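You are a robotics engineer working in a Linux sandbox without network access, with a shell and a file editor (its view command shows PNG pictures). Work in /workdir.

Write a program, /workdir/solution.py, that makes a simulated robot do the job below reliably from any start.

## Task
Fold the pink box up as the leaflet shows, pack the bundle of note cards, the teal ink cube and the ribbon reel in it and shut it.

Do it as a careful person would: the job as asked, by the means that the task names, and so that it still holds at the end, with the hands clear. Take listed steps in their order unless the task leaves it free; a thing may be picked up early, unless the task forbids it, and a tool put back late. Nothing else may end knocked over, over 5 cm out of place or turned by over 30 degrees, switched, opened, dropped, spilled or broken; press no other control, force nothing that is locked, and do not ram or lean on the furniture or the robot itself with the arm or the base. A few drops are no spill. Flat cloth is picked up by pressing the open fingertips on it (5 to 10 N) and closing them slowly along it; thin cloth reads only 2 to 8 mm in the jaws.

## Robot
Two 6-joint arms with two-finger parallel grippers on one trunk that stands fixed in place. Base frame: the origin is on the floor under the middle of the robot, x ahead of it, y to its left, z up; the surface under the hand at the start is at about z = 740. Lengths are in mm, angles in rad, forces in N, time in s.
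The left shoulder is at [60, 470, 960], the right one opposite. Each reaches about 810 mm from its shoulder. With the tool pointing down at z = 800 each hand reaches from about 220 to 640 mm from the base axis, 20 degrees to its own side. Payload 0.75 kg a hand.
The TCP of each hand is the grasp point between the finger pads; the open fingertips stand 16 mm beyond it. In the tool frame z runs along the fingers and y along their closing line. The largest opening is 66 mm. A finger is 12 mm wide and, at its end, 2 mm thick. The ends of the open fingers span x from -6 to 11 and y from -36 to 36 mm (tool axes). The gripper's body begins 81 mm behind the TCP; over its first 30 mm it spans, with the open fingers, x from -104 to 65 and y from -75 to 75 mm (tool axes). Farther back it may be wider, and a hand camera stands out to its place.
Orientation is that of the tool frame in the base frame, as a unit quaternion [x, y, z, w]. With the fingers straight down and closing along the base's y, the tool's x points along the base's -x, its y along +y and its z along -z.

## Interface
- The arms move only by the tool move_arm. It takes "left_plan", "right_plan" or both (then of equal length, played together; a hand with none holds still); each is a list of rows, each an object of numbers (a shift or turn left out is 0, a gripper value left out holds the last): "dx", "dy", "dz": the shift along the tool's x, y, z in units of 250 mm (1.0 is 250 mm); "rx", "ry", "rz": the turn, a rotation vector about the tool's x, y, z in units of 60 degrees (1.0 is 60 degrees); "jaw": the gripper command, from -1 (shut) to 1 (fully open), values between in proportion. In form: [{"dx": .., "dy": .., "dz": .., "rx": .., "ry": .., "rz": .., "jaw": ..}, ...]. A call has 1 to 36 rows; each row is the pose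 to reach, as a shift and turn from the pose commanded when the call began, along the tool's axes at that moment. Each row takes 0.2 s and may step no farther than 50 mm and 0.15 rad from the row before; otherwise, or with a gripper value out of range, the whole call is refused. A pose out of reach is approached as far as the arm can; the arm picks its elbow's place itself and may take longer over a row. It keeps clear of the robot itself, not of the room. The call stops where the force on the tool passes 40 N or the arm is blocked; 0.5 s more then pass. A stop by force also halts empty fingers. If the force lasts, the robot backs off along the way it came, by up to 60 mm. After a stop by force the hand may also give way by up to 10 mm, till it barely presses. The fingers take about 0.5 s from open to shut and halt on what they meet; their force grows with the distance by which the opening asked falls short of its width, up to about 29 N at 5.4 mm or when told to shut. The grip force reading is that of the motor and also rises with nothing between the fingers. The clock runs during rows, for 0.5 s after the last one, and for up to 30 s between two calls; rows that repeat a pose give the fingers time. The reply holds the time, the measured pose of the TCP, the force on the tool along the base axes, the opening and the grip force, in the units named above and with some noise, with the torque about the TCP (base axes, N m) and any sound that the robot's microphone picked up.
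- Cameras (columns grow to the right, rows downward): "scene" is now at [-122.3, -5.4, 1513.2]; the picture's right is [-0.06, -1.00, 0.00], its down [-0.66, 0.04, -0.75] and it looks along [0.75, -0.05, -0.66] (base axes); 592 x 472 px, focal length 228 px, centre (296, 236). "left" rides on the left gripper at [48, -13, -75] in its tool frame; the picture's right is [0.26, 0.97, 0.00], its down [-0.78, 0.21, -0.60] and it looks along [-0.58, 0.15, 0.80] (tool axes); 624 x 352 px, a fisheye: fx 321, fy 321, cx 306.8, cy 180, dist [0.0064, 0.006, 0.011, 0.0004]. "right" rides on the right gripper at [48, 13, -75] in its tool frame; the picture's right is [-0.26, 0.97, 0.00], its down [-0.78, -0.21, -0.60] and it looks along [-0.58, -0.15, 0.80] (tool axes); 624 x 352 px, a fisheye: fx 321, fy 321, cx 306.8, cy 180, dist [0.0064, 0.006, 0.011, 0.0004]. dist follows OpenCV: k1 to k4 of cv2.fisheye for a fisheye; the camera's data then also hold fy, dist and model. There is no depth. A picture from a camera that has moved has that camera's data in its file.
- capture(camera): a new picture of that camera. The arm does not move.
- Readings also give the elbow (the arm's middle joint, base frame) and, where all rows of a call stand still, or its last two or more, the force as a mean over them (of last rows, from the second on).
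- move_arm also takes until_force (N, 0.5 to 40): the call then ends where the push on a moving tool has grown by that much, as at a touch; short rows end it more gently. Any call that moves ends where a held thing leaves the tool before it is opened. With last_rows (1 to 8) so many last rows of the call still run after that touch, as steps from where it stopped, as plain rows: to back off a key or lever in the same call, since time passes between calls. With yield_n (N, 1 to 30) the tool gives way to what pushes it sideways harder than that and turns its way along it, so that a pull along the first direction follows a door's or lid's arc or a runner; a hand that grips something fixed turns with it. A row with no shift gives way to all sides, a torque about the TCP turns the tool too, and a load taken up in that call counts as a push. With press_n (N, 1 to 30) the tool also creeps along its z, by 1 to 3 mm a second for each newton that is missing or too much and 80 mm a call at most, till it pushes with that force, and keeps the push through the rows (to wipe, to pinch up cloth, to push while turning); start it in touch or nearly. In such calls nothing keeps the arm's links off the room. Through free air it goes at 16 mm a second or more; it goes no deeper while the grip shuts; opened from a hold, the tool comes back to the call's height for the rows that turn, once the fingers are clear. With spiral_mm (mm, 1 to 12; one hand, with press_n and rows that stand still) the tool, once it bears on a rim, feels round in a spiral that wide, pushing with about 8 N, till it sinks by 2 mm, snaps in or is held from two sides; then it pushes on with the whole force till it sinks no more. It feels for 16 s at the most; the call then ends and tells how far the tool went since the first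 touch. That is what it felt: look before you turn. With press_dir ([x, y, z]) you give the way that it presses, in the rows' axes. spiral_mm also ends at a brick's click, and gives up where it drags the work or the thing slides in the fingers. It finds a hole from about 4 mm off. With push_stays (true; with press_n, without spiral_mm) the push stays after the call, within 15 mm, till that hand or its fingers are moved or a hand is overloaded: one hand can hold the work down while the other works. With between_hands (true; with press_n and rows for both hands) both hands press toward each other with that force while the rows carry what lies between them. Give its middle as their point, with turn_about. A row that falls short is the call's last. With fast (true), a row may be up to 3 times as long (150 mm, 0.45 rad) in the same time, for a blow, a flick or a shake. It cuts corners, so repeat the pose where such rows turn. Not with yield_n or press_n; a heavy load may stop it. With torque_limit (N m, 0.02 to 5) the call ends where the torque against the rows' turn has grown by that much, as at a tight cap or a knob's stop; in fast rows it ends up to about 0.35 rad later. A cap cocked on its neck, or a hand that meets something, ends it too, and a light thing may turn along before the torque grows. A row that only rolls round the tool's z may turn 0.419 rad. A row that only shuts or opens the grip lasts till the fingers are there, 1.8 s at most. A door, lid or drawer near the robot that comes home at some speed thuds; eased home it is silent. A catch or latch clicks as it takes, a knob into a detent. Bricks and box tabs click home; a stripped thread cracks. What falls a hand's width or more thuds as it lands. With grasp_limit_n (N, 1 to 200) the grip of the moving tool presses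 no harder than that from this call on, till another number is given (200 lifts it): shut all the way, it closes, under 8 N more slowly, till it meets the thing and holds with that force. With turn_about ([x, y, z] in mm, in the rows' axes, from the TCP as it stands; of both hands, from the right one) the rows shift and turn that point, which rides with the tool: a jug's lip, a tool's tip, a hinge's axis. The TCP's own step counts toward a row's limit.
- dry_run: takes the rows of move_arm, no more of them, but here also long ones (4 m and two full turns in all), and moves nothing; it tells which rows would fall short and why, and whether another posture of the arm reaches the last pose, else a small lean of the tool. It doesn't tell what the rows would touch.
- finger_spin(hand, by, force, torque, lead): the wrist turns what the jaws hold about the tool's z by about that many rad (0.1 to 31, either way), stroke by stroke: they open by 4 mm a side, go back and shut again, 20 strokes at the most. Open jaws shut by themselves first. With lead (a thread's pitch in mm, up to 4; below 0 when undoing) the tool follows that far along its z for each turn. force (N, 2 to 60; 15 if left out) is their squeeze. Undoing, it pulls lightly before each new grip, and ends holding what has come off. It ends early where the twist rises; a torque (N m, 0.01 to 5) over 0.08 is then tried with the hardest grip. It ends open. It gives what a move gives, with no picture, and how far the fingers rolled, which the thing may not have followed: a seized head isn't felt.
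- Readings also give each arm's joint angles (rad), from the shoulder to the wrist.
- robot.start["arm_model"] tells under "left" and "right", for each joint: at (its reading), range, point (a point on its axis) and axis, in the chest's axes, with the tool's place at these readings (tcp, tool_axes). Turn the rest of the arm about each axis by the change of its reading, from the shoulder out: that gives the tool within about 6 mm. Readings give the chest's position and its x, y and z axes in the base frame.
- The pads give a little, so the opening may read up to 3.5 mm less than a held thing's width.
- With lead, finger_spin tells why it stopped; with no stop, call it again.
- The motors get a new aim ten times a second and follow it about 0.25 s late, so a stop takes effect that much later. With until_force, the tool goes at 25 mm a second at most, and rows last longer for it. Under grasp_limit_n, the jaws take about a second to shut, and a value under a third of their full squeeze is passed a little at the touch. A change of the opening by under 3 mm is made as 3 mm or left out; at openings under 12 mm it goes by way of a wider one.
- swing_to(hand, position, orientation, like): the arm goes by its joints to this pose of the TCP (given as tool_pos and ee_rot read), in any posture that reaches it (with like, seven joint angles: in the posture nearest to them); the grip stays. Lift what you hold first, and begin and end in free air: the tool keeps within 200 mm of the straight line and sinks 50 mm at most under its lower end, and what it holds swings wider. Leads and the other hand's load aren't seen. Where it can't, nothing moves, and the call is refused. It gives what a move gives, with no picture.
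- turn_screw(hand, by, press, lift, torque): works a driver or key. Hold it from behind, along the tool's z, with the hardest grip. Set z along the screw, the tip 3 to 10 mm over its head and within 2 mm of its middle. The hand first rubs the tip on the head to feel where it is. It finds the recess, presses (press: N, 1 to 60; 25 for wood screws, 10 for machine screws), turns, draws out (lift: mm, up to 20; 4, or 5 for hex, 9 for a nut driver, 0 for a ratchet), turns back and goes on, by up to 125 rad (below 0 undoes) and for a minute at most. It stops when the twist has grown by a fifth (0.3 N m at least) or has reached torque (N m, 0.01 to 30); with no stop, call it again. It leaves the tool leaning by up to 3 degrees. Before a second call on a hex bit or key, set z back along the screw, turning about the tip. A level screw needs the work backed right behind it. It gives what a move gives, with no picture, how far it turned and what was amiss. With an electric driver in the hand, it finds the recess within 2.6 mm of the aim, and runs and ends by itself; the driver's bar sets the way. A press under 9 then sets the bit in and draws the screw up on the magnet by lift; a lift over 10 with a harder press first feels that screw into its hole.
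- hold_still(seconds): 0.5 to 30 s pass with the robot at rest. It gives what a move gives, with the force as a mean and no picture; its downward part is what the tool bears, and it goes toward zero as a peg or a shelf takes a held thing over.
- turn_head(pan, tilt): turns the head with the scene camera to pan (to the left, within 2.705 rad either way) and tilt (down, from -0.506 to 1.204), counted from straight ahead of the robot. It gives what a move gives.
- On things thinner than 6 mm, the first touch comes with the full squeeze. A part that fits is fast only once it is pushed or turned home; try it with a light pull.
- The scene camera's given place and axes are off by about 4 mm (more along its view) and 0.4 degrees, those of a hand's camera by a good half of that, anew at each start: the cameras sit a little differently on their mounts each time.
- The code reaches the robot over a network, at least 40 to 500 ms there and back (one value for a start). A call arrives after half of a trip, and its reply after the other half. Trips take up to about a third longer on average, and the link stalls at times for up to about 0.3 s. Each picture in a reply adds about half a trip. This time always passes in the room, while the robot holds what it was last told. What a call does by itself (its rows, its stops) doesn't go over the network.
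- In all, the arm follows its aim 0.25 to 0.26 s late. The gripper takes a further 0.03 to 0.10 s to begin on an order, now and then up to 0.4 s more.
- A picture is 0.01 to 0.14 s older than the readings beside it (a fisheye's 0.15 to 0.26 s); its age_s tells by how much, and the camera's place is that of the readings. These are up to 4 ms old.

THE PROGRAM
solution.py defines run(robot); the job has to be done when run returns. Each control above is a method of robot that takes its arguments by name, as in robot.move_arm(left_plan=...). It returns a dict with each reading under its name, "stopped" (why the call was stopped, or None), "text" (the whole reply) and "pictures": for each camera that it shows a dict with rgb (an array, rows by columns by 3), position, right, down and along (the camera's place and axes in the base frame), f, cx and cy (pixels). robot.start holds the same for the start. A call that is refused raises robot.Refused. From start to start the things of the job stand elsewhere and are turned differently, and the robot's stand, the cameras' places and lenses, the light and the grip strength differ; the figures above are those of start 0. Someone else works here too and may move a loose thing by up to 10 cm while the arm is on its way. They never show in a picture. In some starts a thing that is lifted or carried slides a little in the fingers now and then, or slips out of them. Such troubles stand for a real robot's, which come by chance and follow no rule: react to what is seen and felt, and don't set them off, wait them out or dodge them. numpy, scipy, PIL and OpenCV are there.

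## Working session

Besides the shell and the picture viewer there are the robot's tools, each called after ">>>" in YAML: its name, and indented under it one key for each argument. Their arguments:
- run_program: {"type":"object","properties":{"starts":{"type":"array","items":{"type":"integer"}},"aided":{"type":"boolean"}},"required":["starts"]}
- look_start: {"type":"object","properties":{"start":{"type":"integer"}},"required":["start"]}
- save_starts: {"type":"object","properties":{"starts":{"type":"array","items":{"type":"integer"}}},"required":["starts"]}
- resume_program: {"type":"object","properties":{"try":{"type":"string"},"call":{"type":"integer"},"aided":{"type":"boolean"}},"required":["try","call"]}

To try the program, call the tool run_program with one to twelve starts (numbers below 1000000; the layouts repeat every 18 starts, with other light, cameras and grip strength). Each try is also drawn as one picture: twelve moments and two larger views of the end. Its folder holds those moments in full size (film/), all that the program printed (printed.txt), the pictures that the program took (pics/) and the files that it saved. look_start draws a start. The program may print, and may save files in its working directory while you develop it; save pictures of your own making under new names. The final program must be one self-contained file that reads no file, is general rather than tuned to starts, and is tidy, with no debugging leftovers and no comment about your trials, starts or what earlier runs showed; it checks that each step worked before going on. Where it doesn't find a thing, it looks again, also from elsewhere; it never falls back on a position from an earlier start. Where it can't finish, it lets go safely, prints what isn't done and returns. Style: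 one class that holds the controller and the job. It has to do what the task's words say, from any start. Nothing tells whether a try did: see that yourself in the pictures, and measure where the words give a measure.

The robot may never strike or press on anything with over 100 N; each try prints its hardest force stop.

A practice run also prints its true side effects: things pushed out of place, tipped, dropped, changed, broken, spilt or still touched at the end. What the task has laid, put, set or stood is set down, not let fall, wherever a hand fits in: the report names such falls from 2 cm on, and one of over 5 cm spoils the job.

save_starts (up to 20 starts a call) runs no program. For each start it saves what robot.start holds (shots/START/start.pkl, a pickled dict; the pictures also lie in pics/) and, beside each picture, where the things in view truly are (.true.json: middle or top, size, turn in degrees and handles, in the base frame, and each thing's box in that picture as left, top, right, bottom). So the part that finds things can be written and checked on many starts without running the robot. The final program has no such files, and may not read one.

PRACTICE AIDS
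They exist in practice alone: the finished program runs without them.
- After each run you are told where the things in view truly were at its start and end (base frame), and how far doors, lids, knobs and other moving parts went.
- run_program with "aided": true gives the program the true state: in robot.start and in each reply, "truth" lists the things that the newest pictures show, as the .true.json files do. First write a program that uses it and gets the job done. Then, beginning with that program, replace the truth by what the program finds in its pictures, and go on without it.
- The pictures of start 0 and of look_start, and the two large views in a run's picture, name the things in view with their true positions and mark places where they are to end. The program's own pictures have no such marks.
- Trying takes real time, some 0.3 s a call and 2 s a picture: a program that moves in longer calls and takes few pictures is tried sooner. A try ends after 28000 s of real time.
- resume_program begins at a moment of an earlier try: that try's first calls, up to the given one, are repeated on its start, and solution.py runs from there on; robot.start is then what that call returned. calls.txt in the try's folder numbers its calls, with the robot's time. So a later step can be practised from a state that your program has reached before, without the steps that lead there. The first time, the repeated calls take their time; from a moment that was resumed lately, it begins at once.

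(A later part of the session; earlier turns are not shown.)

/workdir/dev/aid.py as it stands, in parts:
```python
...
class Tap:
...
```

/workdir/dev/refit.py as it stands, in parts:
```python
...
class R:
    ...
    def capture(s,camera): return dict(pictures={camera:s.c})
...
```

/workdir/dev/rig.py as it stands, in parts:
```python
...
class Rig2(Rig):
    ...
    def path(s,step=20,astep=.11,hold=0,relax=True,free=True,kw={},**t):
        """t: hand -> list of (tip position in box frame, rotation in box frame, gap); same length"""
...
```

```bash
cd /workdir; cat -n dev/packer.py | sed -n 830,1260p
```

```text
   830	        ways holds the tool's axes and the course for a panel that lies flat, and for one with a gap under its edge.
   831	        """
   832	        self.outer(hand, ways[0][0], (*np.negative(inward), 0))
   833	        self.travel(hand, (*np.subtract(edge, np.multiply(inward, 12)), 60), ways[0][0], OPEN)
   834	        for _ in range(7):
   835	            self.look(hand)
   836	            if self.angle(crease) > enough:
   837	                return
   838	            axes, course = ways[int(lever * cos_sin(self.angle(crease))[1] > 4)]
   839	            self.expect(crease, spring_back(course[-1][0]))
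   840	            self.stroke(hand, edge, inward, lever, axes, course)
   841	        raise Trouble('the panel does not come up')
   842	
   843	    def side(self, su):
   844	        """Lifts a side and bends it far over, so that it springs back to upright."""
   845	        crease = 'side', su
   846	        if su > 0:
   847	            hand, spot, edge, axes, v, lean = RIGHT, (-25, 62, tool(-28, 20, 150)), 35, tool(24, -8, -103), -18, 14
   848	        else:
   849	            hand, spot, edge, axes, v, lean = LEFT, (30, 25, tool(22, -20, -60)), 60, tool(-32, 12, -105), 68, -35
   850	
   851	        def leg(angle):
   852	            c, s = cos_sin(angle)
   853	            if angle < 90:
   854	                return (su * (91.5 + 53.5 * c + 1.5 * s), v, max(4, 53.5 * s - 14)), None, None, (-su * 3, 0, 0)
   855	            return (su * (91.5 + 41 * c + 1.5 * s), v, 1.5 + 41 * s - 1.5 * c), None, None, (-su * 5 * s, 0, 5 * c)
   856	
   857	        self.settle(self.first_place)
   858	        self.hold(OTHER[hand], *spot)
   859	        if self.angle(crease) < 26:
   860	            self.lift(hand, crease, (su * 145, edge), (-su, 0), 53.5,
   861	                      [(axes, ((0, 2, 13), (20, 2.5, 12), (44, 2.5, 9))),
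   862	                       (axes, ((0, 3, 8), (40, 4, 7), (66, 4, 2)))], 26)
   863	        axes = tool(lean, -su * 6, -90)
   864	        self.outer(hand, axes, (su, 0, 0))
   865	        for top in (156, 161, 166):
   866	            rest = min(self.angle(crease), 70)
   867	            self.travel(hand, (su * 152, v, leg(rest)[0][2]), axes, OPEN)
   868	            self.expect(crease, 86)
   869	            self.go(hand, *map(leg, range(int(rest), 137, 10)), step=6)
   870	            for angle in range(141, top + 1, 5):
   871	                self.go(hand, leg(angle), step=6)
   872	            self.wait(6)
   873	            u, _, z = self.tip(hand)
   874	            rest = spring_back(np.degrees(np.arctan2(z - CARD / 2, su * u - 91.5)) + 1)
   875	            self.go(hand, ((su * 70, v, 50), None, None, FREE), ((su * 100, v, 62),), ((su * 110, v, 85),))
   876	            for sv in (1, -1):
   877	                self.assume(('ear', su, sv), -10, 4)
   878	            self.look(hand)
   879	            if abs(self.angle(crease) - rest) < 15:
   880	                self.assume(crease, rest, 1.5)
   881	            if self.angle(crease) > 84.5:
   882	                return
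   883	        if self.angle(crease) < 78:
   884	            raise Trouble('the side does not stay up')
   885	
   886	    def ear(self, su, sv):
   887	        """Pinches an ear and twists it far inward, so that it springs back to square."""
   888	        crease = 'ear', su, sv
   889	
   890	        def pose(swing):
   891	            lean = 20 * (sv > 0) * np.clip(1 - swing / 75, 0, 1)
   892	            tip = on_panel(crease, (su * 115.5, sv * 116, 0), {('side', su): 88, crease: swing})
   893	            return tip, turn('y', su * 2) @ turn('z', su * sv * swing) @ tool(lean, 0, -90 * su * sv)
   894	
   895	        self.settle(self.first_place)
   896	        self.hold(LEFT, *((0, 115, tool(-28, 10, 90)) if sv < 0 else
   897	                          (-50, 150, tool(-25, 20, 140)) if su > 0 else (70, 180, tool(-33, 0, 90))))
   898	        rest = self.angle(crease)
   899	        tip, axes = pose(rest)
   900	        self.travel(RIGHT, tip + 60 * UP, axes, 40)
   901	        self.look(RIGHT)
   902	        self.go(RIGHT, pose(rest), step=10)
   903	        self.grip(RIGHT, CARD, 8)
   904	        self.expect(crease, rest)
   905	        self.check_grip(RIGHT, 'ear')
   906	        self.go(RIGHT, *map(pose, np.linspace(rest + 10, 150, 11)))
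   907	        self.check_grip(RIGHT, 'ear')
   908	        self.wait(6)
   909	        self.go(RIGHT, *map(pose, (130, 110, 90)))
   910	        self.unsure.clear()
   911	        self.assume(crease, 88, 3)
   912	        self.grip(RIGHT, 24)
   913	        self.rise(RIGHT, 90)
   914	
   915	    def front(self):
   916	        """Lifts the front wall with the inner wall."""
   917	        if self.angle('front') < 30:
   918	            self.settle(self.first_place)
   919	            self.hold(RIGHT, 0, -10, tool(22, 0, -90), 20)
   920	            for crease in ('rim', 'inner'):
   921	                self.assume(crease, 0, 2)
   922	            self.lift(LEFT, 'front', (-10, 194), (0, -1), 112.4,
   923	                      [(tool(-22, 10), ((0, 1, 8), (13, 4, 7), (24, 5, 6))),
   924	                       (tool(-32, 10), ((0, 9, 3), (30, 15, 2), (85, 20, 2)))], 30)
   925	
   926	    def roll(self):
   927	        """Pushes the front wall up, rolls the inner wall over the ears and clicks its tabs into the floor."""
   928	        u = -35
   929	
   930	        def arc(angle, centre, radius):
   931	            c, s = cos_sin(angle)
   932	            return u, centre[0] + radius * c + 3 * s, centre[1] + radius * s - 2 * c
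   933	
   934	        if self.clicks >= 2:
   935	            return
   936	        self.settle(SECOND_PLACE)
   937	        self.hold(RIGHT, 20, -25, tool(22, -8, -90), 20)
   938	        axes = tool(-18, 20)
   939	        self.outer(LEFT, axes, (0, -1, 0))
   940	        rest = self.angle('front')
   941	        self.travel(LEFT, np.add(arc(rest, (81.6, 1.5), 100), (0, 20, 0)), axes, 58, over=130)
   942	        self.look(LEFT)
   943	        self.unsure |= {'front', 'rim', 'inner'}
   944	        self.go(LEFT, *[(arc(angle, (81.6, 1.5), 100), None, None, (0, -2, 0))
   945	                        for angle in np.linspace(rest, 90, 5)], step=8)
   946	        self.go(LEFT, *[(arc(angle, (80, 56), 40), tool(-3, 20), None, (0, -2, -1))
   947	                        for angle in (105, 120, 135, 150)], step=6)
   948	        self.go(LEFT, *[((u, v, z), None, gap, (0, 1, -3))
   949	                        for v, z, gap in ((46, 70, 52), (50, 60, 46), (52, 52, 40), (53, 44, 35))], step=4)
   950	        self.go(LEFT, ((u, 51, 32),), ((u, 51, 20),), ((u, 52, 10),), step=4)
   951	        self.go(LEFT, *[((u, v, z), tool(lean, 20), gap, -UP) for v, z, gap, lean in
   952	                        ((56, 10, 30, -2), (61, 11, 24, 0), (66, 12, 18, 2), (70, 13, 14, 3))], step=4)
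   953	        self.finger[LEFT] = 0
   954	        for lean in (6, 8, 10):
   955	            self.grip(LEFT, 9, 20)
   956	            self.go(LEFT, ((u, 78.5, 15), tool(3, 20), None, -.1 * UP), step=4)
   957	            self.grip(LEFT, 9, 8)
   958	            for z, force in ((13, 5), (9, 10), (6, 15)):
   959	                self.go(LEFT, ((u, 79.5, z), tool(lean, 20), None, -force * UP), step=2)
   960	            self.press(LEFT, FREE)
   961	            if self.clicks >= 2:
   962	                break
   963	        self.grip(LEFT, 24)
   964	        for hand in HANDS:
   965	            self.rise(hand, 80)
   966	        if self.clicks < 2:
   967	            raise Trouble('the tabs have not clicked home')
   968	        self.unsure.clear()
   969	        for crease, angle in (('front', 90), ('rim', 82), ('inner', 98), (('side', 1), 89), (('side', -1), 89)):
   970	            self.assume(crease, angle, 1.5)
   971	        self.look(LEFT)
   972	
   973	    def clamp(self):
   974	        """The left hand holds the tray by its front wall."""
   975	        if not self.squeeze[LEFT]:
   976	            self.settle(SECOND_PLACE, 18)
   977	            self.park(RIGHT)
   978	            self.take_wall(LEFT, (-35, 78, 35), tool(0, 20), 9)
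   979	            self.tip_tray(0)
   980	
   981	    def tip_tray(self, angle):
   982	        tilt = turn('x', -angle)
   983	        self.go(LEFT, ((-35, 83, 0) + tilt @ (0, -5, 35), tilt @ tool(0, 20), None, -4 * UP), step=3)
   984	
   985	    def swing_up(self):
   986	        """The right hand's fingers, from under the lid's end, take the lid and the back wall up."""
   987	        _, v, z = self.tip(RIGHT)
   988	        radius, start = np.hypot(v + 95, z - 25), np.degrees(np.arctan2(z - 25, -v - 95))
   989	        self.go(RIGHT, *[((0, -95, 25) + turn('x', -start - (84 - start) * t) @ (0, (radius - 152) * slid - radius, 0),
   990	                          tool(50)) for t, slid in zip(np.linspace(.1, 1, 8), np.linspace(0, 1, 8))], step=12)
   991	
   992	    def back(self):
   993	        """Tips the tray, so that the right hand gets under the lid, and folds the back wall up against the ears."""
   994	        if self.angle('back') > 28:
   995	            return
   996	        self.clamp()
   997	        self.outer(RIGHT, tool(55), (0, 1, 0))
   998	        self.travel(RIGHT, (0, -365, 38), tool(55), 0, over=max(80, self.over_lid()))
   999	        self.look()
  1000	        self.unsure |= {'back', 'lid'}
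  1001	        self.tip_tray(16)
  1002	        self.shove(RIGHT, ((0, -315, 38),), ((0, -299, 38),), step=10)
  1003	        self.tip_tray(0)
  1004	        self.swing_up()
  1005	        self.go(RIGHT, ((0, -110, 60),), ((0, -108, 42),), step=12)
  1006	        self.expect('back', 40)
  1007	        self.expect('lid', 3)
  1008	        self.loosen(3, 'flap')
  1009	        self.shove(RIGHT, ((0, -86, 42), None, None, (0, 2, 0)))
  1010	        self.wait(5)
  1011	        self.go(RIGHT, ((0, -200, 42), None, None, FREE), ((0, -330, 70),), ((0, -345, 200),), step=15)
  1012	        self.look()
  1013	        if self.angle('back') < 28:
  1014	            raise Trouble('the back wall has not come up')
  1015	
  1016	    def twist(self, crease, grasp, swings, rest):
  1017	        """The right hand pinches a panel of the lid, bends it through swings and lets it go at rest."""
  1018	        def pose(swing, out=0, roll=None):
  1019	            tip, axes = grasp(swing)
  1020	            return tip - out * axes[:, 2], axes @ turn('z', way_round if roll is None else roll)
  1021	
  1022	        self.clamp()
  1023	        self.finger[RIGHT] = 0
  1024	        start = self.angle(crease)
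  1025	        way_round = max((0, 180), key=lambda roll: self.room(RIGHT, [
  1026	            pose(start, 130, roll), *[pose(swing, 0, roll) for swing in np.linspace(start, swings[-1], 10)]]))
  1027	        self.travel(RIGHT, *pose(start, 55), 40, over=self.over_lid())
  1028	        self.loosen(4, 'back', 'lid')
  1029	        self.look(RIGHT)
  1030	        self.go(RIGHT, pose(start, 40), pose(start), step=10)
  1031	        self.grip(RIGHT, CARD, 16)
  1032	        self.expect(crease, rest)
  1033	        self.check_grip(RIGHT, 'card')
  1034	        for begin, end in zip((start, *swings), swings):
  1035	            self.go(RIGHT, *map(pose, np.linspace(begin, end, 2 + int(abs(end - begin) / 12))[1:]))
  1036	        self.check_grip(RIGHT, 'card')
  1037	        self.wait(6)
  1038	        self.go(RIGHT, *map(pose, np.linspace(swings[-1], rest, 5)[1:]))
  1039	        self.grip(RIGHT, 30)
  1040	        self.go(RIGHT, pose(rest, 90))
  1041	        self.loosen(8, 'back', 'lid')
  1042	        self.look(RIGHT)
  1043	        if self.angle(crease) < rest - 15:
  1044	            raise Trouble('the crease has not taken')
  1045	
  1046	    def wing(self, su):
  1047	        def grasp(swing):
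  1048	            rotation, shift = fold({**self.angles(), ('wing', su): swing})['wing', su]
  1049	            c, s = cos_sin(np.interp(swing, (70, 140), (0, 25)))
  1050	            z, y = rotation @ (-su * s, c, 0), -su * rotation[:, 2]
  1051	            return rotation @ (su * 122, -254, 0) + shift, np.array([np.cross(y, z), y, z]).T
  1052	
  1053	        self.twist(('wing', su), grasp, (90, 130, 157), 90)
  1054	
  1055	    def flap(self):
  1056	        def grasp(swing):
  1057	            back, lid = self.angle('back'), self.angle('lid')
  1058	            share = np.interp(swing, (0, 105), (1, 28 / (back + lid)))
  1059	            rotation, shift = fold({'back': back * share, 'lid': lid * share, 'flap': swing})['flap']
  1060	            y, z = rotation[:, 2], rotation[:, 1]
  1061	            return rotation @ (0, -311, 0) + shift, np.array([np.cross(y, z), y, z]).T
  1062	
  1063	        self.twist('flap', grasp, (105,), 58)
  1064	        self.let_go()
  1065	
  1066	    # ------------------------------------------------------------------ packing
  1067	
  1068	    def seek(self, name):
  1069	        for hand in HANDS:
  1070	            self.park(hand)
  1071	        self.look()
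  1072	        for cam in self.lookouts(LEFT):
  1073	            found = self.spot(name, cam)
  1074	            if found:
  1075	                return found
  1076	        raise Trouble(f'the {name} is not to be seen')
  1077	
  1078	    def grasp_for(self, name, middle, heading):
  1079	        """A point from which the left hand sees a thing, and its axes: it leans along the thing, never across it."""
  1080	        period = {CARDS: 180, CUBE: 90, REEL: 15}[name]
  1081	        headings = sorted(heading + np.arange(-180, 181, period), key=lambda angle: abs(angle + 20))
  1082	        for lean, angle in itertools.product((21, 28, 35, 42, 50), headings):
  1083	            view, axes = (*middle, 0) + turn('z', angle) @ (-50, 0, 85), turn('z', angle) @ tool(0, lean)
  1084	            if all(self.posture(LEFT, tip, axes) is not None for tip in (view, (*middle, -5), (*middle, 110))):
  1085	                return view, axes
  1086	        raise Trouble(f'the {name} is out of reach')
  1087	
  1088	    def pack(self, name):
  1089	        """Takes one of the goods and sets it down on the floor of the box."""
  1090	        width, _, place = GOODS[name]
  1091	        self.settle(SECOND_PLACE, 18)
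  1092	        middle, heading = self.seek(name)
  1093	        if inside(middle):
  1094	            return
  1095	        for _ in range(4):
  1096	            self.travel(LEFT, *self.grasp_for(name, middle, heading), OPEN)
  1097	            found = self.spot(name, self.picture(LEFT), middle)
  1098	            if not found:
  1099	                raise Trouble(f'the {name} is gone')
  1100	            moved, (middle, heading) = np.linalg.norm(found[0] - middle), found
  1101	            if moved < 15:
  1102	                break
  1103	        self.go(LEFT, ((*middle, 40), self.grasp_for(name, middle, heading)[1]), step=15, dwell=2)
  1104	        ground = self.feel(LEFT, *middle, BOARD, force=3)
  1105	        if ground > BOARD + 10:
  1106	            raise Trouble(f'a finger has come down on the {name}')
  1107	        self.go(LEFT, ((*middle, ground + 2), None, None, FREE))
  1108	        below = self.tip(LEFT)[2] - ground
  1109	        self.grip(LEFT, width, 18)
  1110	        self.check_grip(LEFT, name, 10)
  1111	        self.travel(LEFT, (*place, WALL + 20), self.stretch(LEFT, place, tool(-21, 0, -90)), over=WALL + 20)
  1112	        self.check_grip(LEFT, name, 10)
  1113	        self.feel(LEFT, *place, CARD + below, force=3)
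  1114	        self.press(LEFT, FREE)
  1115	        self.grip(LEFT, min(self.opening(LEFT) + 9, OPEN))
  1116	        self.rise(LEFT, 90)
  1117	        if not inside(self.seek(name)[0]):
  1118	            raise Trouble(f'the {name} is not in the box')
  1119	
  1120	    # ------------------------------------------------------------------ shutting
  1121	
  1122	    def raise_lid(self):
  1123	        """The left hand is a stop for the tray. The right one stands the back wall up and tilts the lid over."""
  1124	        def on_lid(angle):
  1125	            return (0, -83, 55) + turn('x', -angle) @ (0, 0, 50)
  1126	
  1127	        self.park(RIGHT)
  1128	        self.finger[LEFT] = 0
  1129	        self.travel(LEFT, (0, 100, 45), tool(-45, 0, 90), OPEN)
  1130	        self.look(LEFT)
  1131	        self.go(LEFT, ((0, 87, 45),), step=5)
  1132	        self.outer(RIGHT, tool(50), (0, 1, 0))
  1133	        _, v, z = self.place('lid', (0, -288.5))
  1134	        self.travel(RIGHT, (0, v - 27, z - 32), tool(50), 0, over=self.over_lid())
  1135	        self.unsure |= {'back', 'lid'}
  1136	        if v < -130:
  1137	            self.go(RIGHT, ((0, v + 12, z - 38),), step=12)
  1138	            self.swing_up()
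  1139	        self.go(RIGHT, ((0, -108, 108), None, OPEN), step=12)
  1140	        self.shove(RIGHT, *[(on_lid(angle),) for angle in (0, 14, 28, 41)], (on_lid(52), tool(48)), step=4)
  1141	        self.wait(6)
  1142	
  1143	    def tuck(self):
  1144	        """The left hand brings the lid down by its flap and guides that in behind the front wall."""
  1145	        def on_flap(lid, flap):
  1146	            return on_panel('flap', (0, -320, -1.5), {'back': 88, 'lid': lid, 'flap': flap})
  1147	
  1148	        axes = tool(-13, 18)
  1149	        self.go(LEFT, ((0, 130, 70),), step=10)
  1150	        self.travel(LEFT, (0, 130, 200), axes, OPEN, over=130)
  1151	        self.assume('back', 88, 2)
  1152	        self.assume('lid', 48)
  1153	        self.unsure.clear()
  1154	        try:
  1155	            self.look(LEFT)
  1156	        finally:
  1157	            self.unsure |= {'back', 'lid'}
  1158	        if self.angle('back') < 80 or self.angle('lid') < 30:
  1159	            raise Trouble('the lid does not lean over the tray')
  1160	        self.outer(LEFT, axes, (0, 1, 0))
  1161	        self.go(LEFT, (on_flap(min(38, self.angle('lid') - 8), 58),))
  1162	        course = (46, 58), (54, 61), (61, 68), (65, 82), (67, 95), (68, 108)
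  1163	        self.shove(LEFT, *[(on_flap(*angles),) for angles in course], ((0, 63, 72),), ((0, 64, 61),))
  1164	        self.go(LEFT, ((0, 76, 66),), ((0, 80, 85),), ((0, 80, 125),), step=6)
  1165	
  1166	    def shut(self):
  1167	        self.settle(SECOND_PLACE, 18)
  1168	        if self.angle('back') + self.angle('lid') < 155:
  1169	            self.loosen(3, 'back', 'lid')
  1170	            self.assume('flap', 57, 3)
  1171	            self.raise_lid()
  1172	            self.tuck()
  1173	        self.finger[LEFT] = 0
  1174	        self.travel(LEFT, (0, 50, 120), tool(-25, 15), 0, over=120)
  1175	        self.shove(LEFT, *[((0, 50, WALL + z),) for z in (25, 12, 4)])
  1176	        for force in (2, 6, 10, 14):
  1177	            self.go(LEFT, ((0, 50, WALL + 1), None, None, -force * UP), step=2)
  1178	            if self.tip(LEFT)[2] < WALL + 2:
  1179	                break
  1180	        self.rise(RIGHT, 130)
  1181	        self.wait(8)
  1182	        self.expect('back', 88)
  1183	        self.expect('lid', 92)
  1184	        self.assume('flap', 88, 3)
  1185	        self.survey()
  1186	        if self.angle('back') + self.angle('lid') < 174:
  1187	            raise Trouble('the lid is not down')
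  1188	
  1189	    # ------------------------------------------------------------------ the job
  1190	
  1191	    def let_go(self):
  1192	        """Sets down what a hand still carries, opens the fingers and takes both hands up."""
  1193	        for hand in HANDS:
  1194	            try:
  1195	                if self.squeeze[hand] and self.opening(hand) > 15:
  1196	                    u, v, z = self.tip(hand)
  1197	                    for aim in np.arange(z - 6, -6, -6):
  1198	                        self.go(hand, ((u, v, aim), None, None, -3 * UP), step=3)
  1199	                        if self.tip(hand)[2] > aim + 4:
  1200	                            break
  1201	                if self.squeeze[hand]:
  1202	                    self.grip(hand, min(self.opening(hand) + 15, OPEN))
  1203	                self.rise(hand, 110)
  1204	            except (Trouble, self.robot.Refused) as trouble:
  1205	                print(f'letting go: {trouble}')
  1206	
  1207	    def run(self):
  1208	        steps = [('find the box', self.find), ('measure the arms', self.calibrate),
  1209	                 *[('fold up a side', self.side, su) for su in (1, -1)],
  1210	                 *[('turn in an ear', self.ear, su, sv) for sv in (-1, 1) for su in (1, -1)],
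  1211	                 ('lift the front wall', self.front), ('roll in the inner wall', self.roll),
  1212	                 ('lift the back wall', self.back), *[('fold in a wing', self.wing, su) for su in (1, -1)],
  1213	                 ('fold in the flap', self.flap), *[(f'pack the {name}', self.pack, name) for name in GOODS],
  1214	                 ('shut the lid', self.shut)]
  1215	        for index, (title, step, *details) in enumerate(steps):
  1216	            if not self.attempt(title, step, details):
  1217	                print('Not done:', ', '.join(dict.fromkeys(title for title, *_ in steps[index:])))
  1218	                return
  1219	        print('The box is folded, packed and shut.')
  1220	
  1221	    def attempt(self, title, step, details):
  1222	        for again in range(TRIES):
  1223	            try:
  1224	                if again:
  1225	                    self.survey()
  1226	                step(*details)
  1227	                return True
  1228	            except (Trouble, self.robot.Refused) as trouble:
  1229	                print(f'{title}: {trouble}')
  1230	                self.let_go()
  1231	        return False
  1232	
  1233	
  1234	def run(robot):
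  1235	    Packer(robot).run()
```

```bash
cd /workdir; cat dev/aid.py; ls runs | tail -15; ls runs/087_start152; ls runs/087_start152/film; cat runs/087_start152/printed.txt; sed -n 495,540p runs/087_start152/calls.txt | cut -c1-250
```

```text
"""Development harness: logs every move and look against the truth; can keep marks to resume from."""
import pickle,sys,traceback,os,time
from packer import *
import packer, lib
np.set_printoptions(precision=1,suppress=True,linewidth=200)
SHORT=dict(ls=('side',1),rs=('side',-1),lfe=('ear',1,1),rfe=('ear',-1,1),lbe=('ear',1,-1),rbe=('ear',-1,-1),fw='front',wt='rim',iw='inner',bw='back',l='lid',lf='flap',llw=('wing',1),rlw=('wing',-1))
FAKE=[]
I=lambda a:' '.join(f'{x:.0f}' for x in a)
class Tap:
    def __init__(s,robot):
        s.r=robot; s.start=dict(robot.start); s.n=0; s.ang={}; s.things={}; s.Refused=robot.Refused; s.note(robot.start); s.f=open('/dev/null' if FAKE else 'log.txt','w'); s.fresh=set()
        if 'arm_model' not in s.start: s.start['arm_model']=pickle.load(open('/workdir/shots/0/start.pkl','rb'))['arm_model']
    def say(s,*a): print(s.n,*a,file=s.f,flush=True)
    def note(s,o):
        if 'truth' in o:
            T=lib.truth(o); s.things.update(T); s.ang.update({''.join(w[0] for w in k.split()):v['now'] for k,v in T.items() if 'now' in v})
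            if 'lid' in T and 'back wall' not in T and 'pink box' in T:
                b=T['pink box']; p=(np.array(T['lid']['centre'])-(*b['centre'][:2],740))@turn('z',b['yaw']-180); a=np.radians(np.arange(0,100,.5)); l=np.radians(s.ang['l'])
                s.ang['bw']=np.degrees(a[np.hypot(-81.6-53.2*np.cos(a)-76.85*np.cos(a+l)-p[1],1.5+53.2*np.sin(a)+76.85*np.sin(a+l)-p[2]).argmin()])
    def __getattr__(s,name):
        def call(**k):
            o=getattr(s.r,name)(**k); s.n+=1; s.note(o)
            if name!='capture':
                for l in o['text'].split('\n'):
                    if not l.startswith(('left_','right_','chest','head','t:','right joints','left joints','stops so')): s.say('!!',l[:170])
            return o
        return call
def where():
    st=[x for x in traceback.extract_stack() if x.filename.endswith('packer.py') and x.name not in('run','attempt','go','move','press','play','<listcomp>')]
    return '>'.join(x.name for x in st[:-1])+f'>{st[-1].name}:{st[-1].lineno}' if st else ''
class Aided(Packer):
    KEEP='state cover unsure command gap finger push lead aim reading squeeze first_place clicks'.split()
    def __init__(s,robot,skip=0,stop=99,cheat=False):
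        super().__init__(Tap(robot)); s.told={}; s.skip=skip; s.stop=stop; s.index=-1; s.cheat=cheat; s.looks=[]; s.cams=[]
    def truth(s):
        b=s.robot.things.get('pink box')
        return b and np.array([*b['centre'][:2],np.radians(b['yaw']%360-180)])
    def tell(s,tag,*hs):
        b=s.robot.things.get('pink box'); B=s.box_frame()[1]; new={k:v for k,v in s.robot.ang.items() if abs(v-s.told.get(k,0))>1.4}; s.told.update(new)
        s.robot.say(tag,*[f"| {h[0]} {I(s.tip(h))} e {I(s.tip(h)-s.tip_pose(h,s.aim[h],s.gap[h])[0])} F {I(s.reading[h+'_wrist_force']@B)} g{s.opening(h):.1f}" for h in hs],'|',b and f"{I(b['centre'][:2])} {b['yaw']%360-180:.0f}"+f" t{b['tilt']}"*(b['tilt']>0),' '.join(f'{k}={v:.0f}' for k,v in new.items()))
    def move(s,step=20,dwell=1,**routes):
        try: super().move(step,dwell,**routes)
        finally: s.tell(where(),*routes)
    def wait(s,t): super().wait(t); s.tell(where()+' wait')
    def grip(s,h,*a): super().grip(h,*a); s.tell(where()+' grip',h)
    def picture(s,name):
        cam=super().picture(name); s.cams.append({k:v for k,v in cam.items() if k in('name','q','position','right','down','along','f','fy','cx','cy','dist','model','rgb')}); s.fits=getattr(s,'fits',''); return cam
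    def fit(s,cam,**k):
        ok=super().fit(cam,**k); s.fits+=f" {cam['name'][0]}{'' if ok else '!'}{s.shown[4]}/{s.shown[2].sum()}"; return ok
    def errors(s):
        if s.truth() is None: return ''
        A=s.angles(); e=(s.state[BOX]-s.truth())*(1,1,57.3)
        return f"err {e} "+' '.join(f"{k}={A[n]:.0f}/{s.robot.ang[k]:.0f}" for k,n in SHORT.items() if k in s.robot.ang and abs(A[n]-s.robot.ang[k])>3.5)
    def look(s,*hs):
        s.cams=[]; s.fits=''; before=(s.state.copy(),s.cover.copy(),set(s.unsure))
        try: super().look(*hs)
        finally:
            s.robot.say(where(),'LOOK',s.fits,s.errors())
            pickle.dump(dict(cams=s.cams,before=before,after=s.state,ang=dict(s.robot.ang),box=s.truth(),where=where()),open(f'look_{s.robot.n:03d}.pkl','wb'))
    def survey(s):
        s.fits=''
        try: super().survey()
        finally: s.robot.say(where(),'SURVEY',s.fits,s.errors())
    def land(s,h,u,v,height=0,force=5):
        a=s.state.copy(); z=super().land(h,u,v,height,force); s.robot.say(f'LAND {s.clearance(h,a)-height:.1f}'); return z
    def spot(s,name,cam,near=None):
        r=super().spot(name,cam,near); o,B=s.box_frame(); t=s.robot.things.get(name)
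        s.robot.say('SPOT',name,cam['name'],f'{s.info:.2f}',r and f'{r[0]} {r[1]}',t and f"true {((t['centre']-o)@B)} {(t['yaw']-s.state[2]*57.3)%180-90:.0f} t{t['tilt']}"); return r
    def attempt(s,title,step,details):
        s.index+=1
        if s.index<s.skip: return True
        if s.index>=s.stop: return False
        d={k:getattr(s,k) for k in s.KEEP}; d['reading']={k:v for k,v in s.reading.items() if k!='pictures'}
        if not FAKE: pickle.dump((d,s.robot.n,s.robot.ang,s.robot.things),open(f'mark_{s.index}.pkl','wb'))
        s.robot.say('=== STEP',s.index,title,details); ok=super().attempt(title,step,details)
        s.robot.say('--- END',s.index,ok,f"t={s.reading['t']:.0f}",' '.join(f'{k}={v:.0f}' for k,v in s.robot.ang.items() if abs(v)>2)); return ok
    def let_go(s):
        if sys.exc_info()[1]: s.robot.say('TROUBLE',sys.exc_info()[1])
        super().let_go()
    def load(s,run,index):
        d,s.robot.n,s.robot.ang,s.robot.things=pickle.load(open(f'/workdir/runs/{run}/mark_{index}.pkl','rb')); s.skip=index
        for k,v in d.items(): setattr(s,k,v)
        s.robot.note(s.robot.start); return s
086_start121
086_start123
086_start126
087_start138
087_start139
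087_start140
087_start141
087_start142
087_start143
087_start150
087_start151
087_start152
087_start153
087_start154
087_start155
calls.txt
film
film.png
pics
printed.txt
solution.py
00_0s.png
01_118s.png
02_356s.png
03_557s.png
04_816s.png
05_945s.png
06_1087s.png
07_1176s.png
08_1220s.png
09_1263s.png
10_1417s.png
11_1552s.png
shut the lid: the left hand is held back
shut the lid: the box is not to be seen
shut the lid: the box is not to be seen
shut the lid: the box is not to be seen
shut the lid: the box is not to be seen
Not done: shut the lid
495 1254.8 s move_arm
496 1262.1 s move_arm
497 1262.5 s capture
498 1263.1 s capture
499 1271.4 s move_arm
500 1274.5 s move_arm
501 1274.9 s capture
502 1275.4 s capture
503 1277.8 s move_arm
504 1283.3 s move_arm
505 1285.3 s move_arm
506 1289.9 s move_arm
507 1292.3 s move_arm
508 1295.0 s move_arm
509 1297.1 s move_arm
510 1299.1 s move_arm
511 1301.0 s move_arm
512 1302.9 s move_arm
513 1309.7 s hold_still
514 1312.0 s move_arm
515 1314.0 s move_arm
516 1321.2 s move_arm
517 1321.6 s capture
518 1322.1 s capture
519 1325.3 s move_arm
520 1327.6 s move_arm
521 1330.0 s move_arm
522 1332.3 s move_arm
523 1334.5 s move_arm
524 1336.3 s move_arm
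525 1337.9 s move_arm
526 1339.8 s move_arm
527 1341.7 s move_arm
528 1345.8 s move_arm
529 1348.3 s move_arm
530 1351.2 s move_arm
531 1353.5 s move_arm
532 1355.3 s move_arm
533 1361.1 s move_arm
534 1363.3 s move_arm
535 1368.9 s move_arm
536 1369.2 s capture
537 1372.6 s move_arm
538 1376.8 s move_arm
539 1377.1 s capture
540 1382.2 s move_arm
```

```bash
cd /workdir; python3 dev/ends.py 087; cat dev/ends.py; grep -n "STEP 17" -A70 runs/085_start126/log.txt | cut -c1-260
```

```text
"""Sheets of the packed tray and the shut box for each start of a run."""
import sys,glob,json,numpy as np
from PIL import Image,ImageDraw
run=sys.argv[1]; dirs=sorted(glob.glob(f'/workdir/runs/{run}_start*'))
def crop(f):
    c=json.load(open(f[:-4]+'.json')); p=np.array([365,-60,770])-np.array(c['position'])
    x,y,z=(p@np.array(c[k]) for k in('right','down','along')); u,v=c['cx']+c['f']*x/z,c['cy']+c['f']*y/z
    return Image.open(f).convert('RGB').crop((int(u-72),int(v-48),int(u+48),int(v+42))).resize((320,240),Image.LANCZOS)
S=Image.new('RGB',(1280,240*((len(dirs)+1)//2)))
for i,d in enumerate(dirs):
    fs=sorted(glob.glob(d+'/pics/*_scene.png'))
    for k,f in enumerate((fs[-4],fs[-1])):
        im=crop(f); ImageDraw.Draw(im).text((3,3),d.split('start')[1]+' '+f[-13:-10],fill=(255,255,0)); S.paste(im,(640*(i%2)+320*k,240*(i//2)))
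S.save('/tmp/ends.png')
459:455 === STEP 17 shut the lid []
460-457 shut>raise_lid>travel:472 | l 1 99 44 e 1 -1 -1 F 5 -4 -2 g66.0 | 350 -92 -1 
461-459 shut>raise_lid:1130 LOOK  s383/390 l37/40 err [3.6 4.8 0.8] lfe=85/90 wt=85/80 llw=81/89
462-460 shut>raise_lid:1131 | l -0 89 43 e -0 2 -2 F -6 6 -1 g66.0 | 350 -92 -1 
463-461 shut>raise_lid>travel:472 | r -2 -283 77 e -2 2 0 F -4 1 -0 g0.0 | 350 -92 -1 
464-462 shut>raise_lid:1137 | r 1 -246 71 e 1 1 0 F 2 0 -4 g0.0 | 350 -93 0 
465-463 shut>raise_lid>swing_up:986 | r 2 -112 176 e 2 -2 -0 F 8 1 -1 g0.0 | 350 -93 0 bw=78 l=6
466-464 shut>raise_lid:1139 | r -1 -108 108 e -1 0 -0 F -4 -0 -0 g66.0 | 350 -93 -1 rbe=89 lbe=89
467-465 shut>raise_lid>shove:433 | r 1 -83 106 e 1 -0 1 F 6 1 -4 g66.0 | 350 -93 0 bw=90
468-466 shut>raise_lid>shove:433 | r -1 -73 103 e -1 -2 -1 F -4 -4 -1 g66.0 | 350 -93 0 rbe=90 lbe=90 l=16
469-467 shut>raise_lid>shove:433 | r 1 -61 99 e 1 -1 0 F 3 -3 -1 g65.7 | 350 -93 -1 l=30
470-468 shut>raise_lid>shove:433 | r 1 -51 93 e 1 -0 -0 F -3 -3 -1 g66.0 | 349 -92 -1 l=43
471-469 shut>raise_lid>shove:433 | r 0 -44 86 e 0 -0 -0 F 2 -1 -2 g65.7 | 348 -92 -1 l=53
472-470 shut>raise_lid:1141 wait | 348 -92 -1 
473-471 shut>tuck:1149 | l -0 128 69 e -0 -2 -1 F 1 -2 -1 g66.0 | 348 -92 -1 iw=99
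474-472 shut>tuck>travel>rise:458 | l -0 128 131 e 0 -0 1 F -2 2 -2 g66.0 | 348 -91 -1 
475-473 shut>tuck>travel:472 | l 0 129 202 e 0 -1 2 F -2 2 -3 g66.0 | 348 -91 -1 l=51
476-475 shut>tuck:1155 LOOK  s356/375 l58/76 err [5.8 3.2 0.8] lfe=85/90 lbe=86/90 wt=85/80 llw=81/89
477-476 shut>tuck:1161 | l -2 38 177 e -2 -0 -1 F -9 17 -6 g66.0 | 348 -91 -1 
478-477 shut>tuck>shove:433 | l -0 54 157 e -0 -0 -3 F 8 -18 3 g66.0 | 348 -90 -1 
479-478 shut>tuck>shove:433 | l -0 67 140 e -0 0 1 F -1 1 -2 g66.0 | 348 -91 -1 lf=62
480-479 shut>tuck>shove:433 | l 1 75 117 e 1 1 1 F -0 -0 -0 g66.0 | 349 -92 -1 l=59 lf=68
481-480 shut>tuck>shove:433 | l 2 75 100 e 2 2 1 F 1 -3 -0 g66.0 | 349 -93 -1 l=64 lf=78
482-481 shut>tuck>shove:433 | l 1 70 92 e 1 2 2 F -1 4 -1 g66.0 | 349 -93 -1 l=66 lf=90
483-482 shut>tuck>shove:433 | l 1 63 87 e 1 1 1 F 1 0 -1 g66.0 | 350 -93 -1 l=67 lf=104
484-483 shut>tuck>shove:433 | l 1 65 70 e 1 2 -2 F 0 3 -1 g66.0 | 349 -92 -1 bw=88 l=75
485-484 shut>tuck>shove:433 | l 0 65 62 e 0 1 1 F -0 2 1 g66.0 | 349 -92 -1 l=80
486-485 shut>tuck:1164 | l 0 78 125 e 0 -2 -0 F 2 -1 -0 g66.0 | 349 -91 -1 bw=86 lf=93
487-486 shut>travel:472 | l -1 47 122 e -1 -3 2 F 3 -6 1 g0.0 | 349 -91 -1 
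488-487 shut>shove:433 | l 1 51 82 e 1 1 0 F -3 5 -1 g0.0 | 349 -91 -1 l=83
489-488 shut>shove:433 | l -1 49 69 e -1 -1 -0 F -6 9 -1 g0.0 | 349 -91 -1 l=88 lf=91
490-489 shut>shove:433 | l 1 50 61 e 1 0 0 F -7 12 -1 g0.0 | 349 -91 -1 l=91 lf=88
491-490 >shut:1177 | l 0 51 54 e 0 1 -4 F 1 2 5 g0.0 | 349 -91 -1 bw=88 l=93 lf=87
492-491 shut>rise:458 | r -3 -40 131 e -3 2 1 F -0 -0 -1 g66.0 | 349 -91 -1 
493-492 >shut:1181 wait | 349 -91 -1 
494-493 shut>survey>park>travel>rise:458 | l 1 49 111 e 1 -2 1 F 4 -4 -1 g0.0 | 349 -91 -1 
495-494 shut>survey>park>travel:472 | l -55 488 211 e 1 -0 1 F -2 1 -1 g0.0 | 349 -91 -1 
496-495 shut>survey>park>travel:472 | r 9 -391 220 e 1 2 0 F 1 0 1 g66.0 | 349 -91 -1 
497-496 >shut:1185 SURVEY  s372/383 err [3.1 5.4 0.8] lfe=85/90 lbe=86/90 wt=85/80 bw=83/88 llw=81/89
498-496 --- END 17 True t=1152 bw=88 rs=90 rbe=90 fw=90 ls=90 rfe=90 lbe=90 wt=80 l=94 rlw=89 lf=86 llw=89 iw=99 lfe=90
```

View /tmp/ends.png

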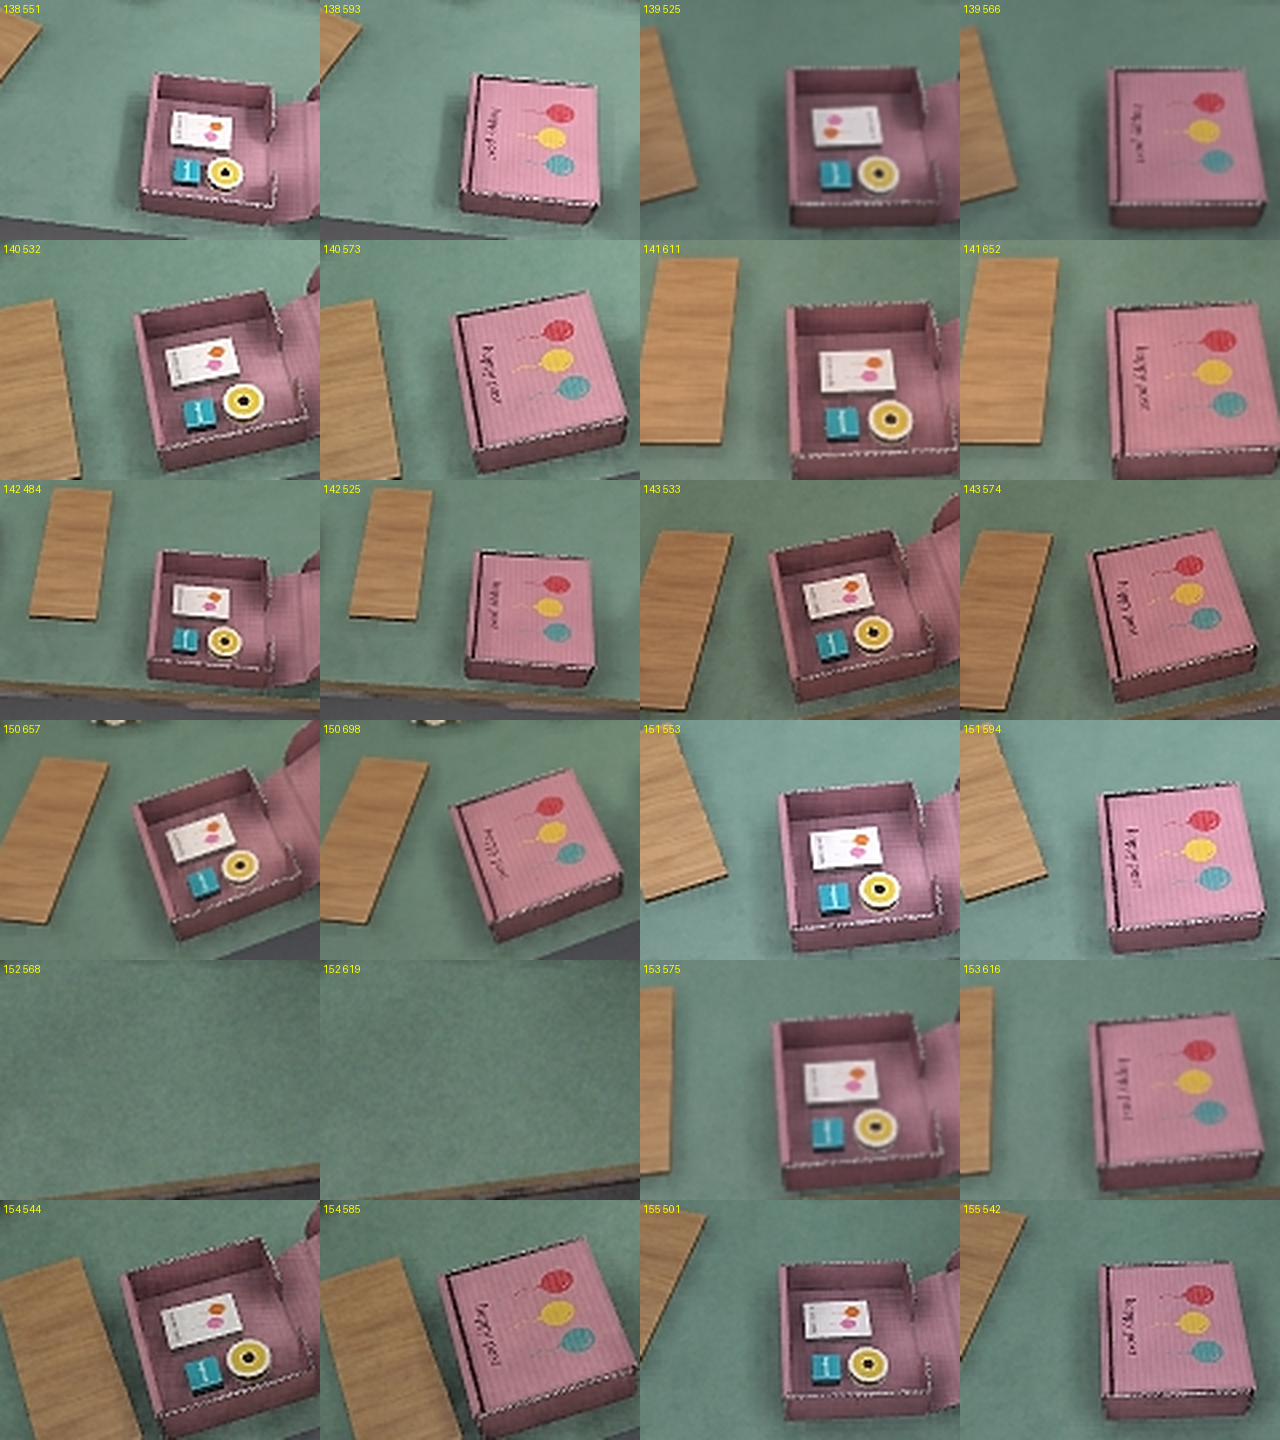

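```bash
cd /workdir; python3 - <<'E'
for s,n in ((152,518),(153,None),(155,None)):
    L=[l.split() for l in open(f'runs/087_start{s}/calls.txt') if l[0].isdigit()]
    if n is None: n=len(L)-22
    print(s,len(L),' '.join(f"{L[i][0]}:{L[i][3][:4]}{float(L[i][1])-float(L[i-1][1]):.1f}" for i in range(n-3,min(len(L),n+26))))
E
head -3 runs/087_start152/calls.txt; ls runs/087_start152/pics | tail -60 | grep png | tr '\n' ' '
```

```text
152 602 516:move7.2 517:capt0.4 518:capt0.5 519:move3.2 520:move2.3 521:move2.4 522:move2.3 523:move2.2 524:move1.8 525:move1.6 526:move1.9 527:move1.9 528:move4.1 529:move2.5 530:move2.9 531:move2.3 532:move1.8 533:move5.8 534:move2.2 535:move5.6 536:capt0.3 537:move3.4 538:move4.2 539:capt0.3 540:move5.1 541:capt0.3 542:move5.4 543:capt0.4 544:move4.8
153 582 558:move1.7 559:move7.0 560:capt0.1 561:capt0.1 562:move2.8 563:move1.9 564:move2.3 565:move2.0 566:move1.7 567:move1.6 568:move1.3 569:move1.6 570:move1.5 571:move3.8 572:move2.3 573:move2.5 574:move1.6 575:move1.3 576:move1.4 577:move1.7 578:hold8.6 579:move1.7 580:move5.2 581:move5.8 582:capt0.0
155 510 486:move2.0 487:move7.1 488:capt0.0 489:capt0.2 490:move2.9 491:move2.0 492:move2.2 493:move2.2 494:move2.0 495:move1.6 496:move1.4 497:move1.7 498:move1.7 499:move3.8 500:move2.2 501:move2.6 502:move1.6 503:move1.4 504:move1.5 505:move1.8 506:hold8.6 507:move1.8 508:move5.3 509:move5.5 510:capt0.1
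1 4.5 s move_arm
2 10.6 s move_arm
3 11.0 s capture
549_scene.png 550_left.png 568_scene.png 571_right.png 573_right.png 575_right.png 577_right.png 579_right.png 581_right.png 585_scene.png 588_right.png 590_right.png 592_right.png 594_right.png 596_right.png 598_right.png 602_scene.png 605_right.png 607_right.png 609_right.png 611_right.png 613_right.png 615_right.png 619_scene.png 622_right.png 624_right.png 626_right.png 628_right.png 630_right.png 632_right.png 
```

```bash
cd /workdir; cat > solution.py <<'E'
import sys; sys.path.insert(0,'/workdir/dev')
from aid import *
def run(robot):
    t=Tap(robot)
    print(robot.start['text'])
    for c in ('scene','left','right'):
        t.capture(camera=c)
    print(t.ang)
    for k,v in t.things.items(): print(k,v)
E
```

```text
(no output)
```

>>> resume_program:
  try: "087_start152"
  call: 527
  aided: true

```text
start 152: the program ran to its end; ended at 1343 s after 3 calls; force stops 0; side effects: order box back is still touched; order box lid is still touched; order box flap is still touched; picture: runs/088_start152/film.png
truly, at the start (base frame, mm): pink box middle [418.0, -72.0, 741.0], turned 173.0 degrees; bundle of note cards middle [489.0, 217.0, 757.0], turned -92.0 degrees; pink box inside top [418.0, -74.0, 743.0], turned 173.0 degrees; teal ink cube middle [397.0, 220.0, 757.0], turned -92.0 degrees; ribbon reel middle [321.0, 222.0, 757.0], turned -92.0 degrees; pink box right side middle [300.0, -58.0, 741.0], turned to 0.0 degrees (shut 90.0, open 0.0); pink box right front ear middle [313.0, 49.0, 741.0], turned to -0.0 degrees (shut 90.0, open 0.0); order board middle [411.0, 220.0, 744.0], turned -92.0 degrees; pink box front wall middle [431.0, 36.0, 741.0], turned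 to -0.0 degrees (shut 90.0, open 0.0); pink box right back ear middle [288.0, -165.0, 741.0], turned to 0.0 degrees (shut 90.0, open 0.0); pink box wall top middle [434.0, 65.0, 741.0], turned to -0.0 degrees (shut 90.0, open 0.0); pink box back wall middle [405.0, -179.0, 741.0], turned to -0.0 degrees (shut 90.0, open 0.0); pink box inner wall middle [438.0, 95.0, 741.0], turned to -0.0 degrees (shut 90.0, open 0.0); pink box left side middle [535.0, -86.0, 741.0], turned to 0.0 degrees (shut 90.0, open 0.0); pink box left front ear middle [548.0, 21.0, 741.0], turned to -0.0 degrees (shut 90.0, open 0.0); folded yellow t-shirt middle [431.0, 461.0, 792.0], turned -90.0 degrees
truly, at the end (base frame, mm): pink box middle [343.0, -81.0, 741.0], turned -178.0 degrees; pink box lid flap middle [341.0, -20.0, 810.0], turned to 109.9 degrees (shut 90.0, open 0.0); pink box lid middle [343.0, -92.0, 813.0], turned to 79.3 degrees (shut 90.0, open 0.0); pink box back wall middle [345.0, -164.0, 768.0], turned to 86.4 degrees (shut 90.0, open 0.0); pink box wall top middle [340.0, -3.0, 795.0], turned to 79.6 degrees (shut 90.0, open 0.0); pink box right back ear middle [283.0, -161.0, 768.0], turned to 89.4 degrees (shut 90.0, open 0.0); pink box right lid wing middle [256.0, -86.0, 794.0], turned to 90.3 degrees (shut 90.0, open 0.0); pink box right side middle [251.0, -84.0, 768.0], turned to 89.9 degrees (shut 90.0, open 0.0); order board middle [411.0, 220.0, 744.0], turned -92.0 degrees; pink box leaflet middle [735.0, -310.0, 873.0], turned -99.0 degrees
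truly, parts that move: pink box right side turns from 90 (shut) to 0 (open) degrees: 0 at the start, 0 to 152.2 on the way, 89.9 at the end; pink box right front ear turns from 90 (shut) to 0 (open) degrees: -0 at the start, -45.5 to 146.5 on the way, 89.6 at the end; pink box front wall turns from 90 (shut) to 0 (open) degrees: -0 at the start, -2.8 to 90.6 on the way, 89.6 at the end; pink box right back ear turns from 90 (shut) to 0 (open) degrees: 0 at the start, -49.8 to 149.5 on the way, 89.4 at the end; pink box wall top turns from 90 (shut) to 0 (open) degrees: -0 at the start, -0.3 to 97.2 on the way, 79.6 at the end; pink box back wall turns from 90 (shut) to 0 (open) degrees: -0 at the start, -1 to 90.5 on the way, 86.4 at the end; pink box inner wall turns from 90 (shut) to 0 (open) degrees: -0 at the start, -1.4 to 109.3 on the way, 99.5 at the end; pink box left side turns from 90 (shut) to 0 (open) degrees: 0 at the start, 0 to 143.9 on the way, 88.7 at the end
.3, 'shut_open': [90.0, 0.0]}
back wall {'name': 'pink box back wall', 'centre': [345.0, -164.0, 768.0], 'moves': 'turns', 'axis': [-1.0, -0.03, 0.0], 'pivot': [345.0, -163.0, 741.0], 'now': 86.4, 'shut_open': [90.0, 0.0]}
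wall top {'name': 'pink box wall top', 'centre': [340.0, -3.0, 795.0], 'moves': 'turns', 'axis': [1.0, 0.03, 0.0], 'pivot': [340.0, 1.0, 795.0], 'now': 79.6, 'shut_open': [90.0, 0.0]}
inner wall {'name': 'pink box inner wall', 'centre': [341.0, -6.0, 770.0], 'handles': [[341.0, -7.0, 751.0]], 'moves': 'turns', 'axis': [1.0, 0.03, 0.0], 'pivot': [341.0, -6.0, 796.0], 'now': 99.5, 'shut_open': [90.0, 0.0]}
left back ear {'name': 'pink box left back ear', 'centre': [408.0, -158.0, 769.0], 'handles': [[385.0, -159.0, 759.0]], 'moves': 'turns', 'axis': [-0.02, 0.0, -1.0], 'pivot': [437.0, -157.0, 769.0], 'now': 89.3, 'shut_open': [90.0, 0.0]}
front wall {'name': 'pink box front wall', 'centre': [340.0, 1.0, 768.0], 'moves': 'turns', 'axis': [1.0, 0.03, 0.0], 'pivot': [340.0, 0.0, 742.0], 'now': 89.6, 'shut_open': [90.0, 0.0]}
right back ear {'name': 'pink box right back ear', 'centre': [283.0, -161.0, 768.0], 'handles': [[305.0, -161.0, 764.0]], 'moves': 'turns', 'axis': [0.0, 0.0, 1.0], 'pivot': [253.0, -162.0, 769.0], 'now': 89.4, 'shut_open': [90.0, 0.0]}
right front ear {'name': 'pink box right front ear', 'centre': [278.0, -5.0, 768.0], 'handles': [[301.0, -4.0, 764.0]], 'moves': 'turns', 'axis': [0.0, 0.0, -1.0], 'pivot': [249.0, -6.0, 769.0], 'now': 89.6, 'shut_open': [90.0, 0.0]}
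left front ear {'name': 'pink box left front ear', 'centre': [403.0, -1.0, 769.0], 'handles': [[380.0, -1.0, 759.0]], 'moves': 'turns', 'axis': [0.02, 0.0, 1.0], 'pivot': [433.0, 0.0, 769.0], 'now': 89.6, 'shut_open': [90.0, 0.0]}
right lid wing {'name': 'pink box right lid wing', 'centre': [256.0, -86.0, 794.0], 'handles': [[256.0, -70.0, 781.0]], 'moves': 'turns', 'axis': [0.03, -0.97, -0.25], 'pivot': [256.0, -94.0, 813.0], 'now': 90.3, 'shut_open': [90.0, 0.0]}
right side {'name': 'pink box right side', 'centre': [251.0, -84.0, 768.0], 'moves': 'turns', 'axis': [-0.03, 1.0, 0.0], 'pivot': [251.0, -84.0, 741.0], 'now': 89.9, 'shut_open': [90.0, 0.0]}
order board {'name': 'order board', 'centre': [411.0, 220.0, 744.0], 'size': [100.0, 260.0, 9.0], 'yaw': -92.0, 'tilt': 0, 'foot_top_z': [740.0, 749.0]}
leaflet {'name': 'pink box leaflet', 'centre': [735.0, -310.0, 873.0], 'size': [420.0, 193.0, 265.0], 'yaw': -99.0, 'tilt': 0, 'foot_top_z': [740.0, 1005.0]}
```

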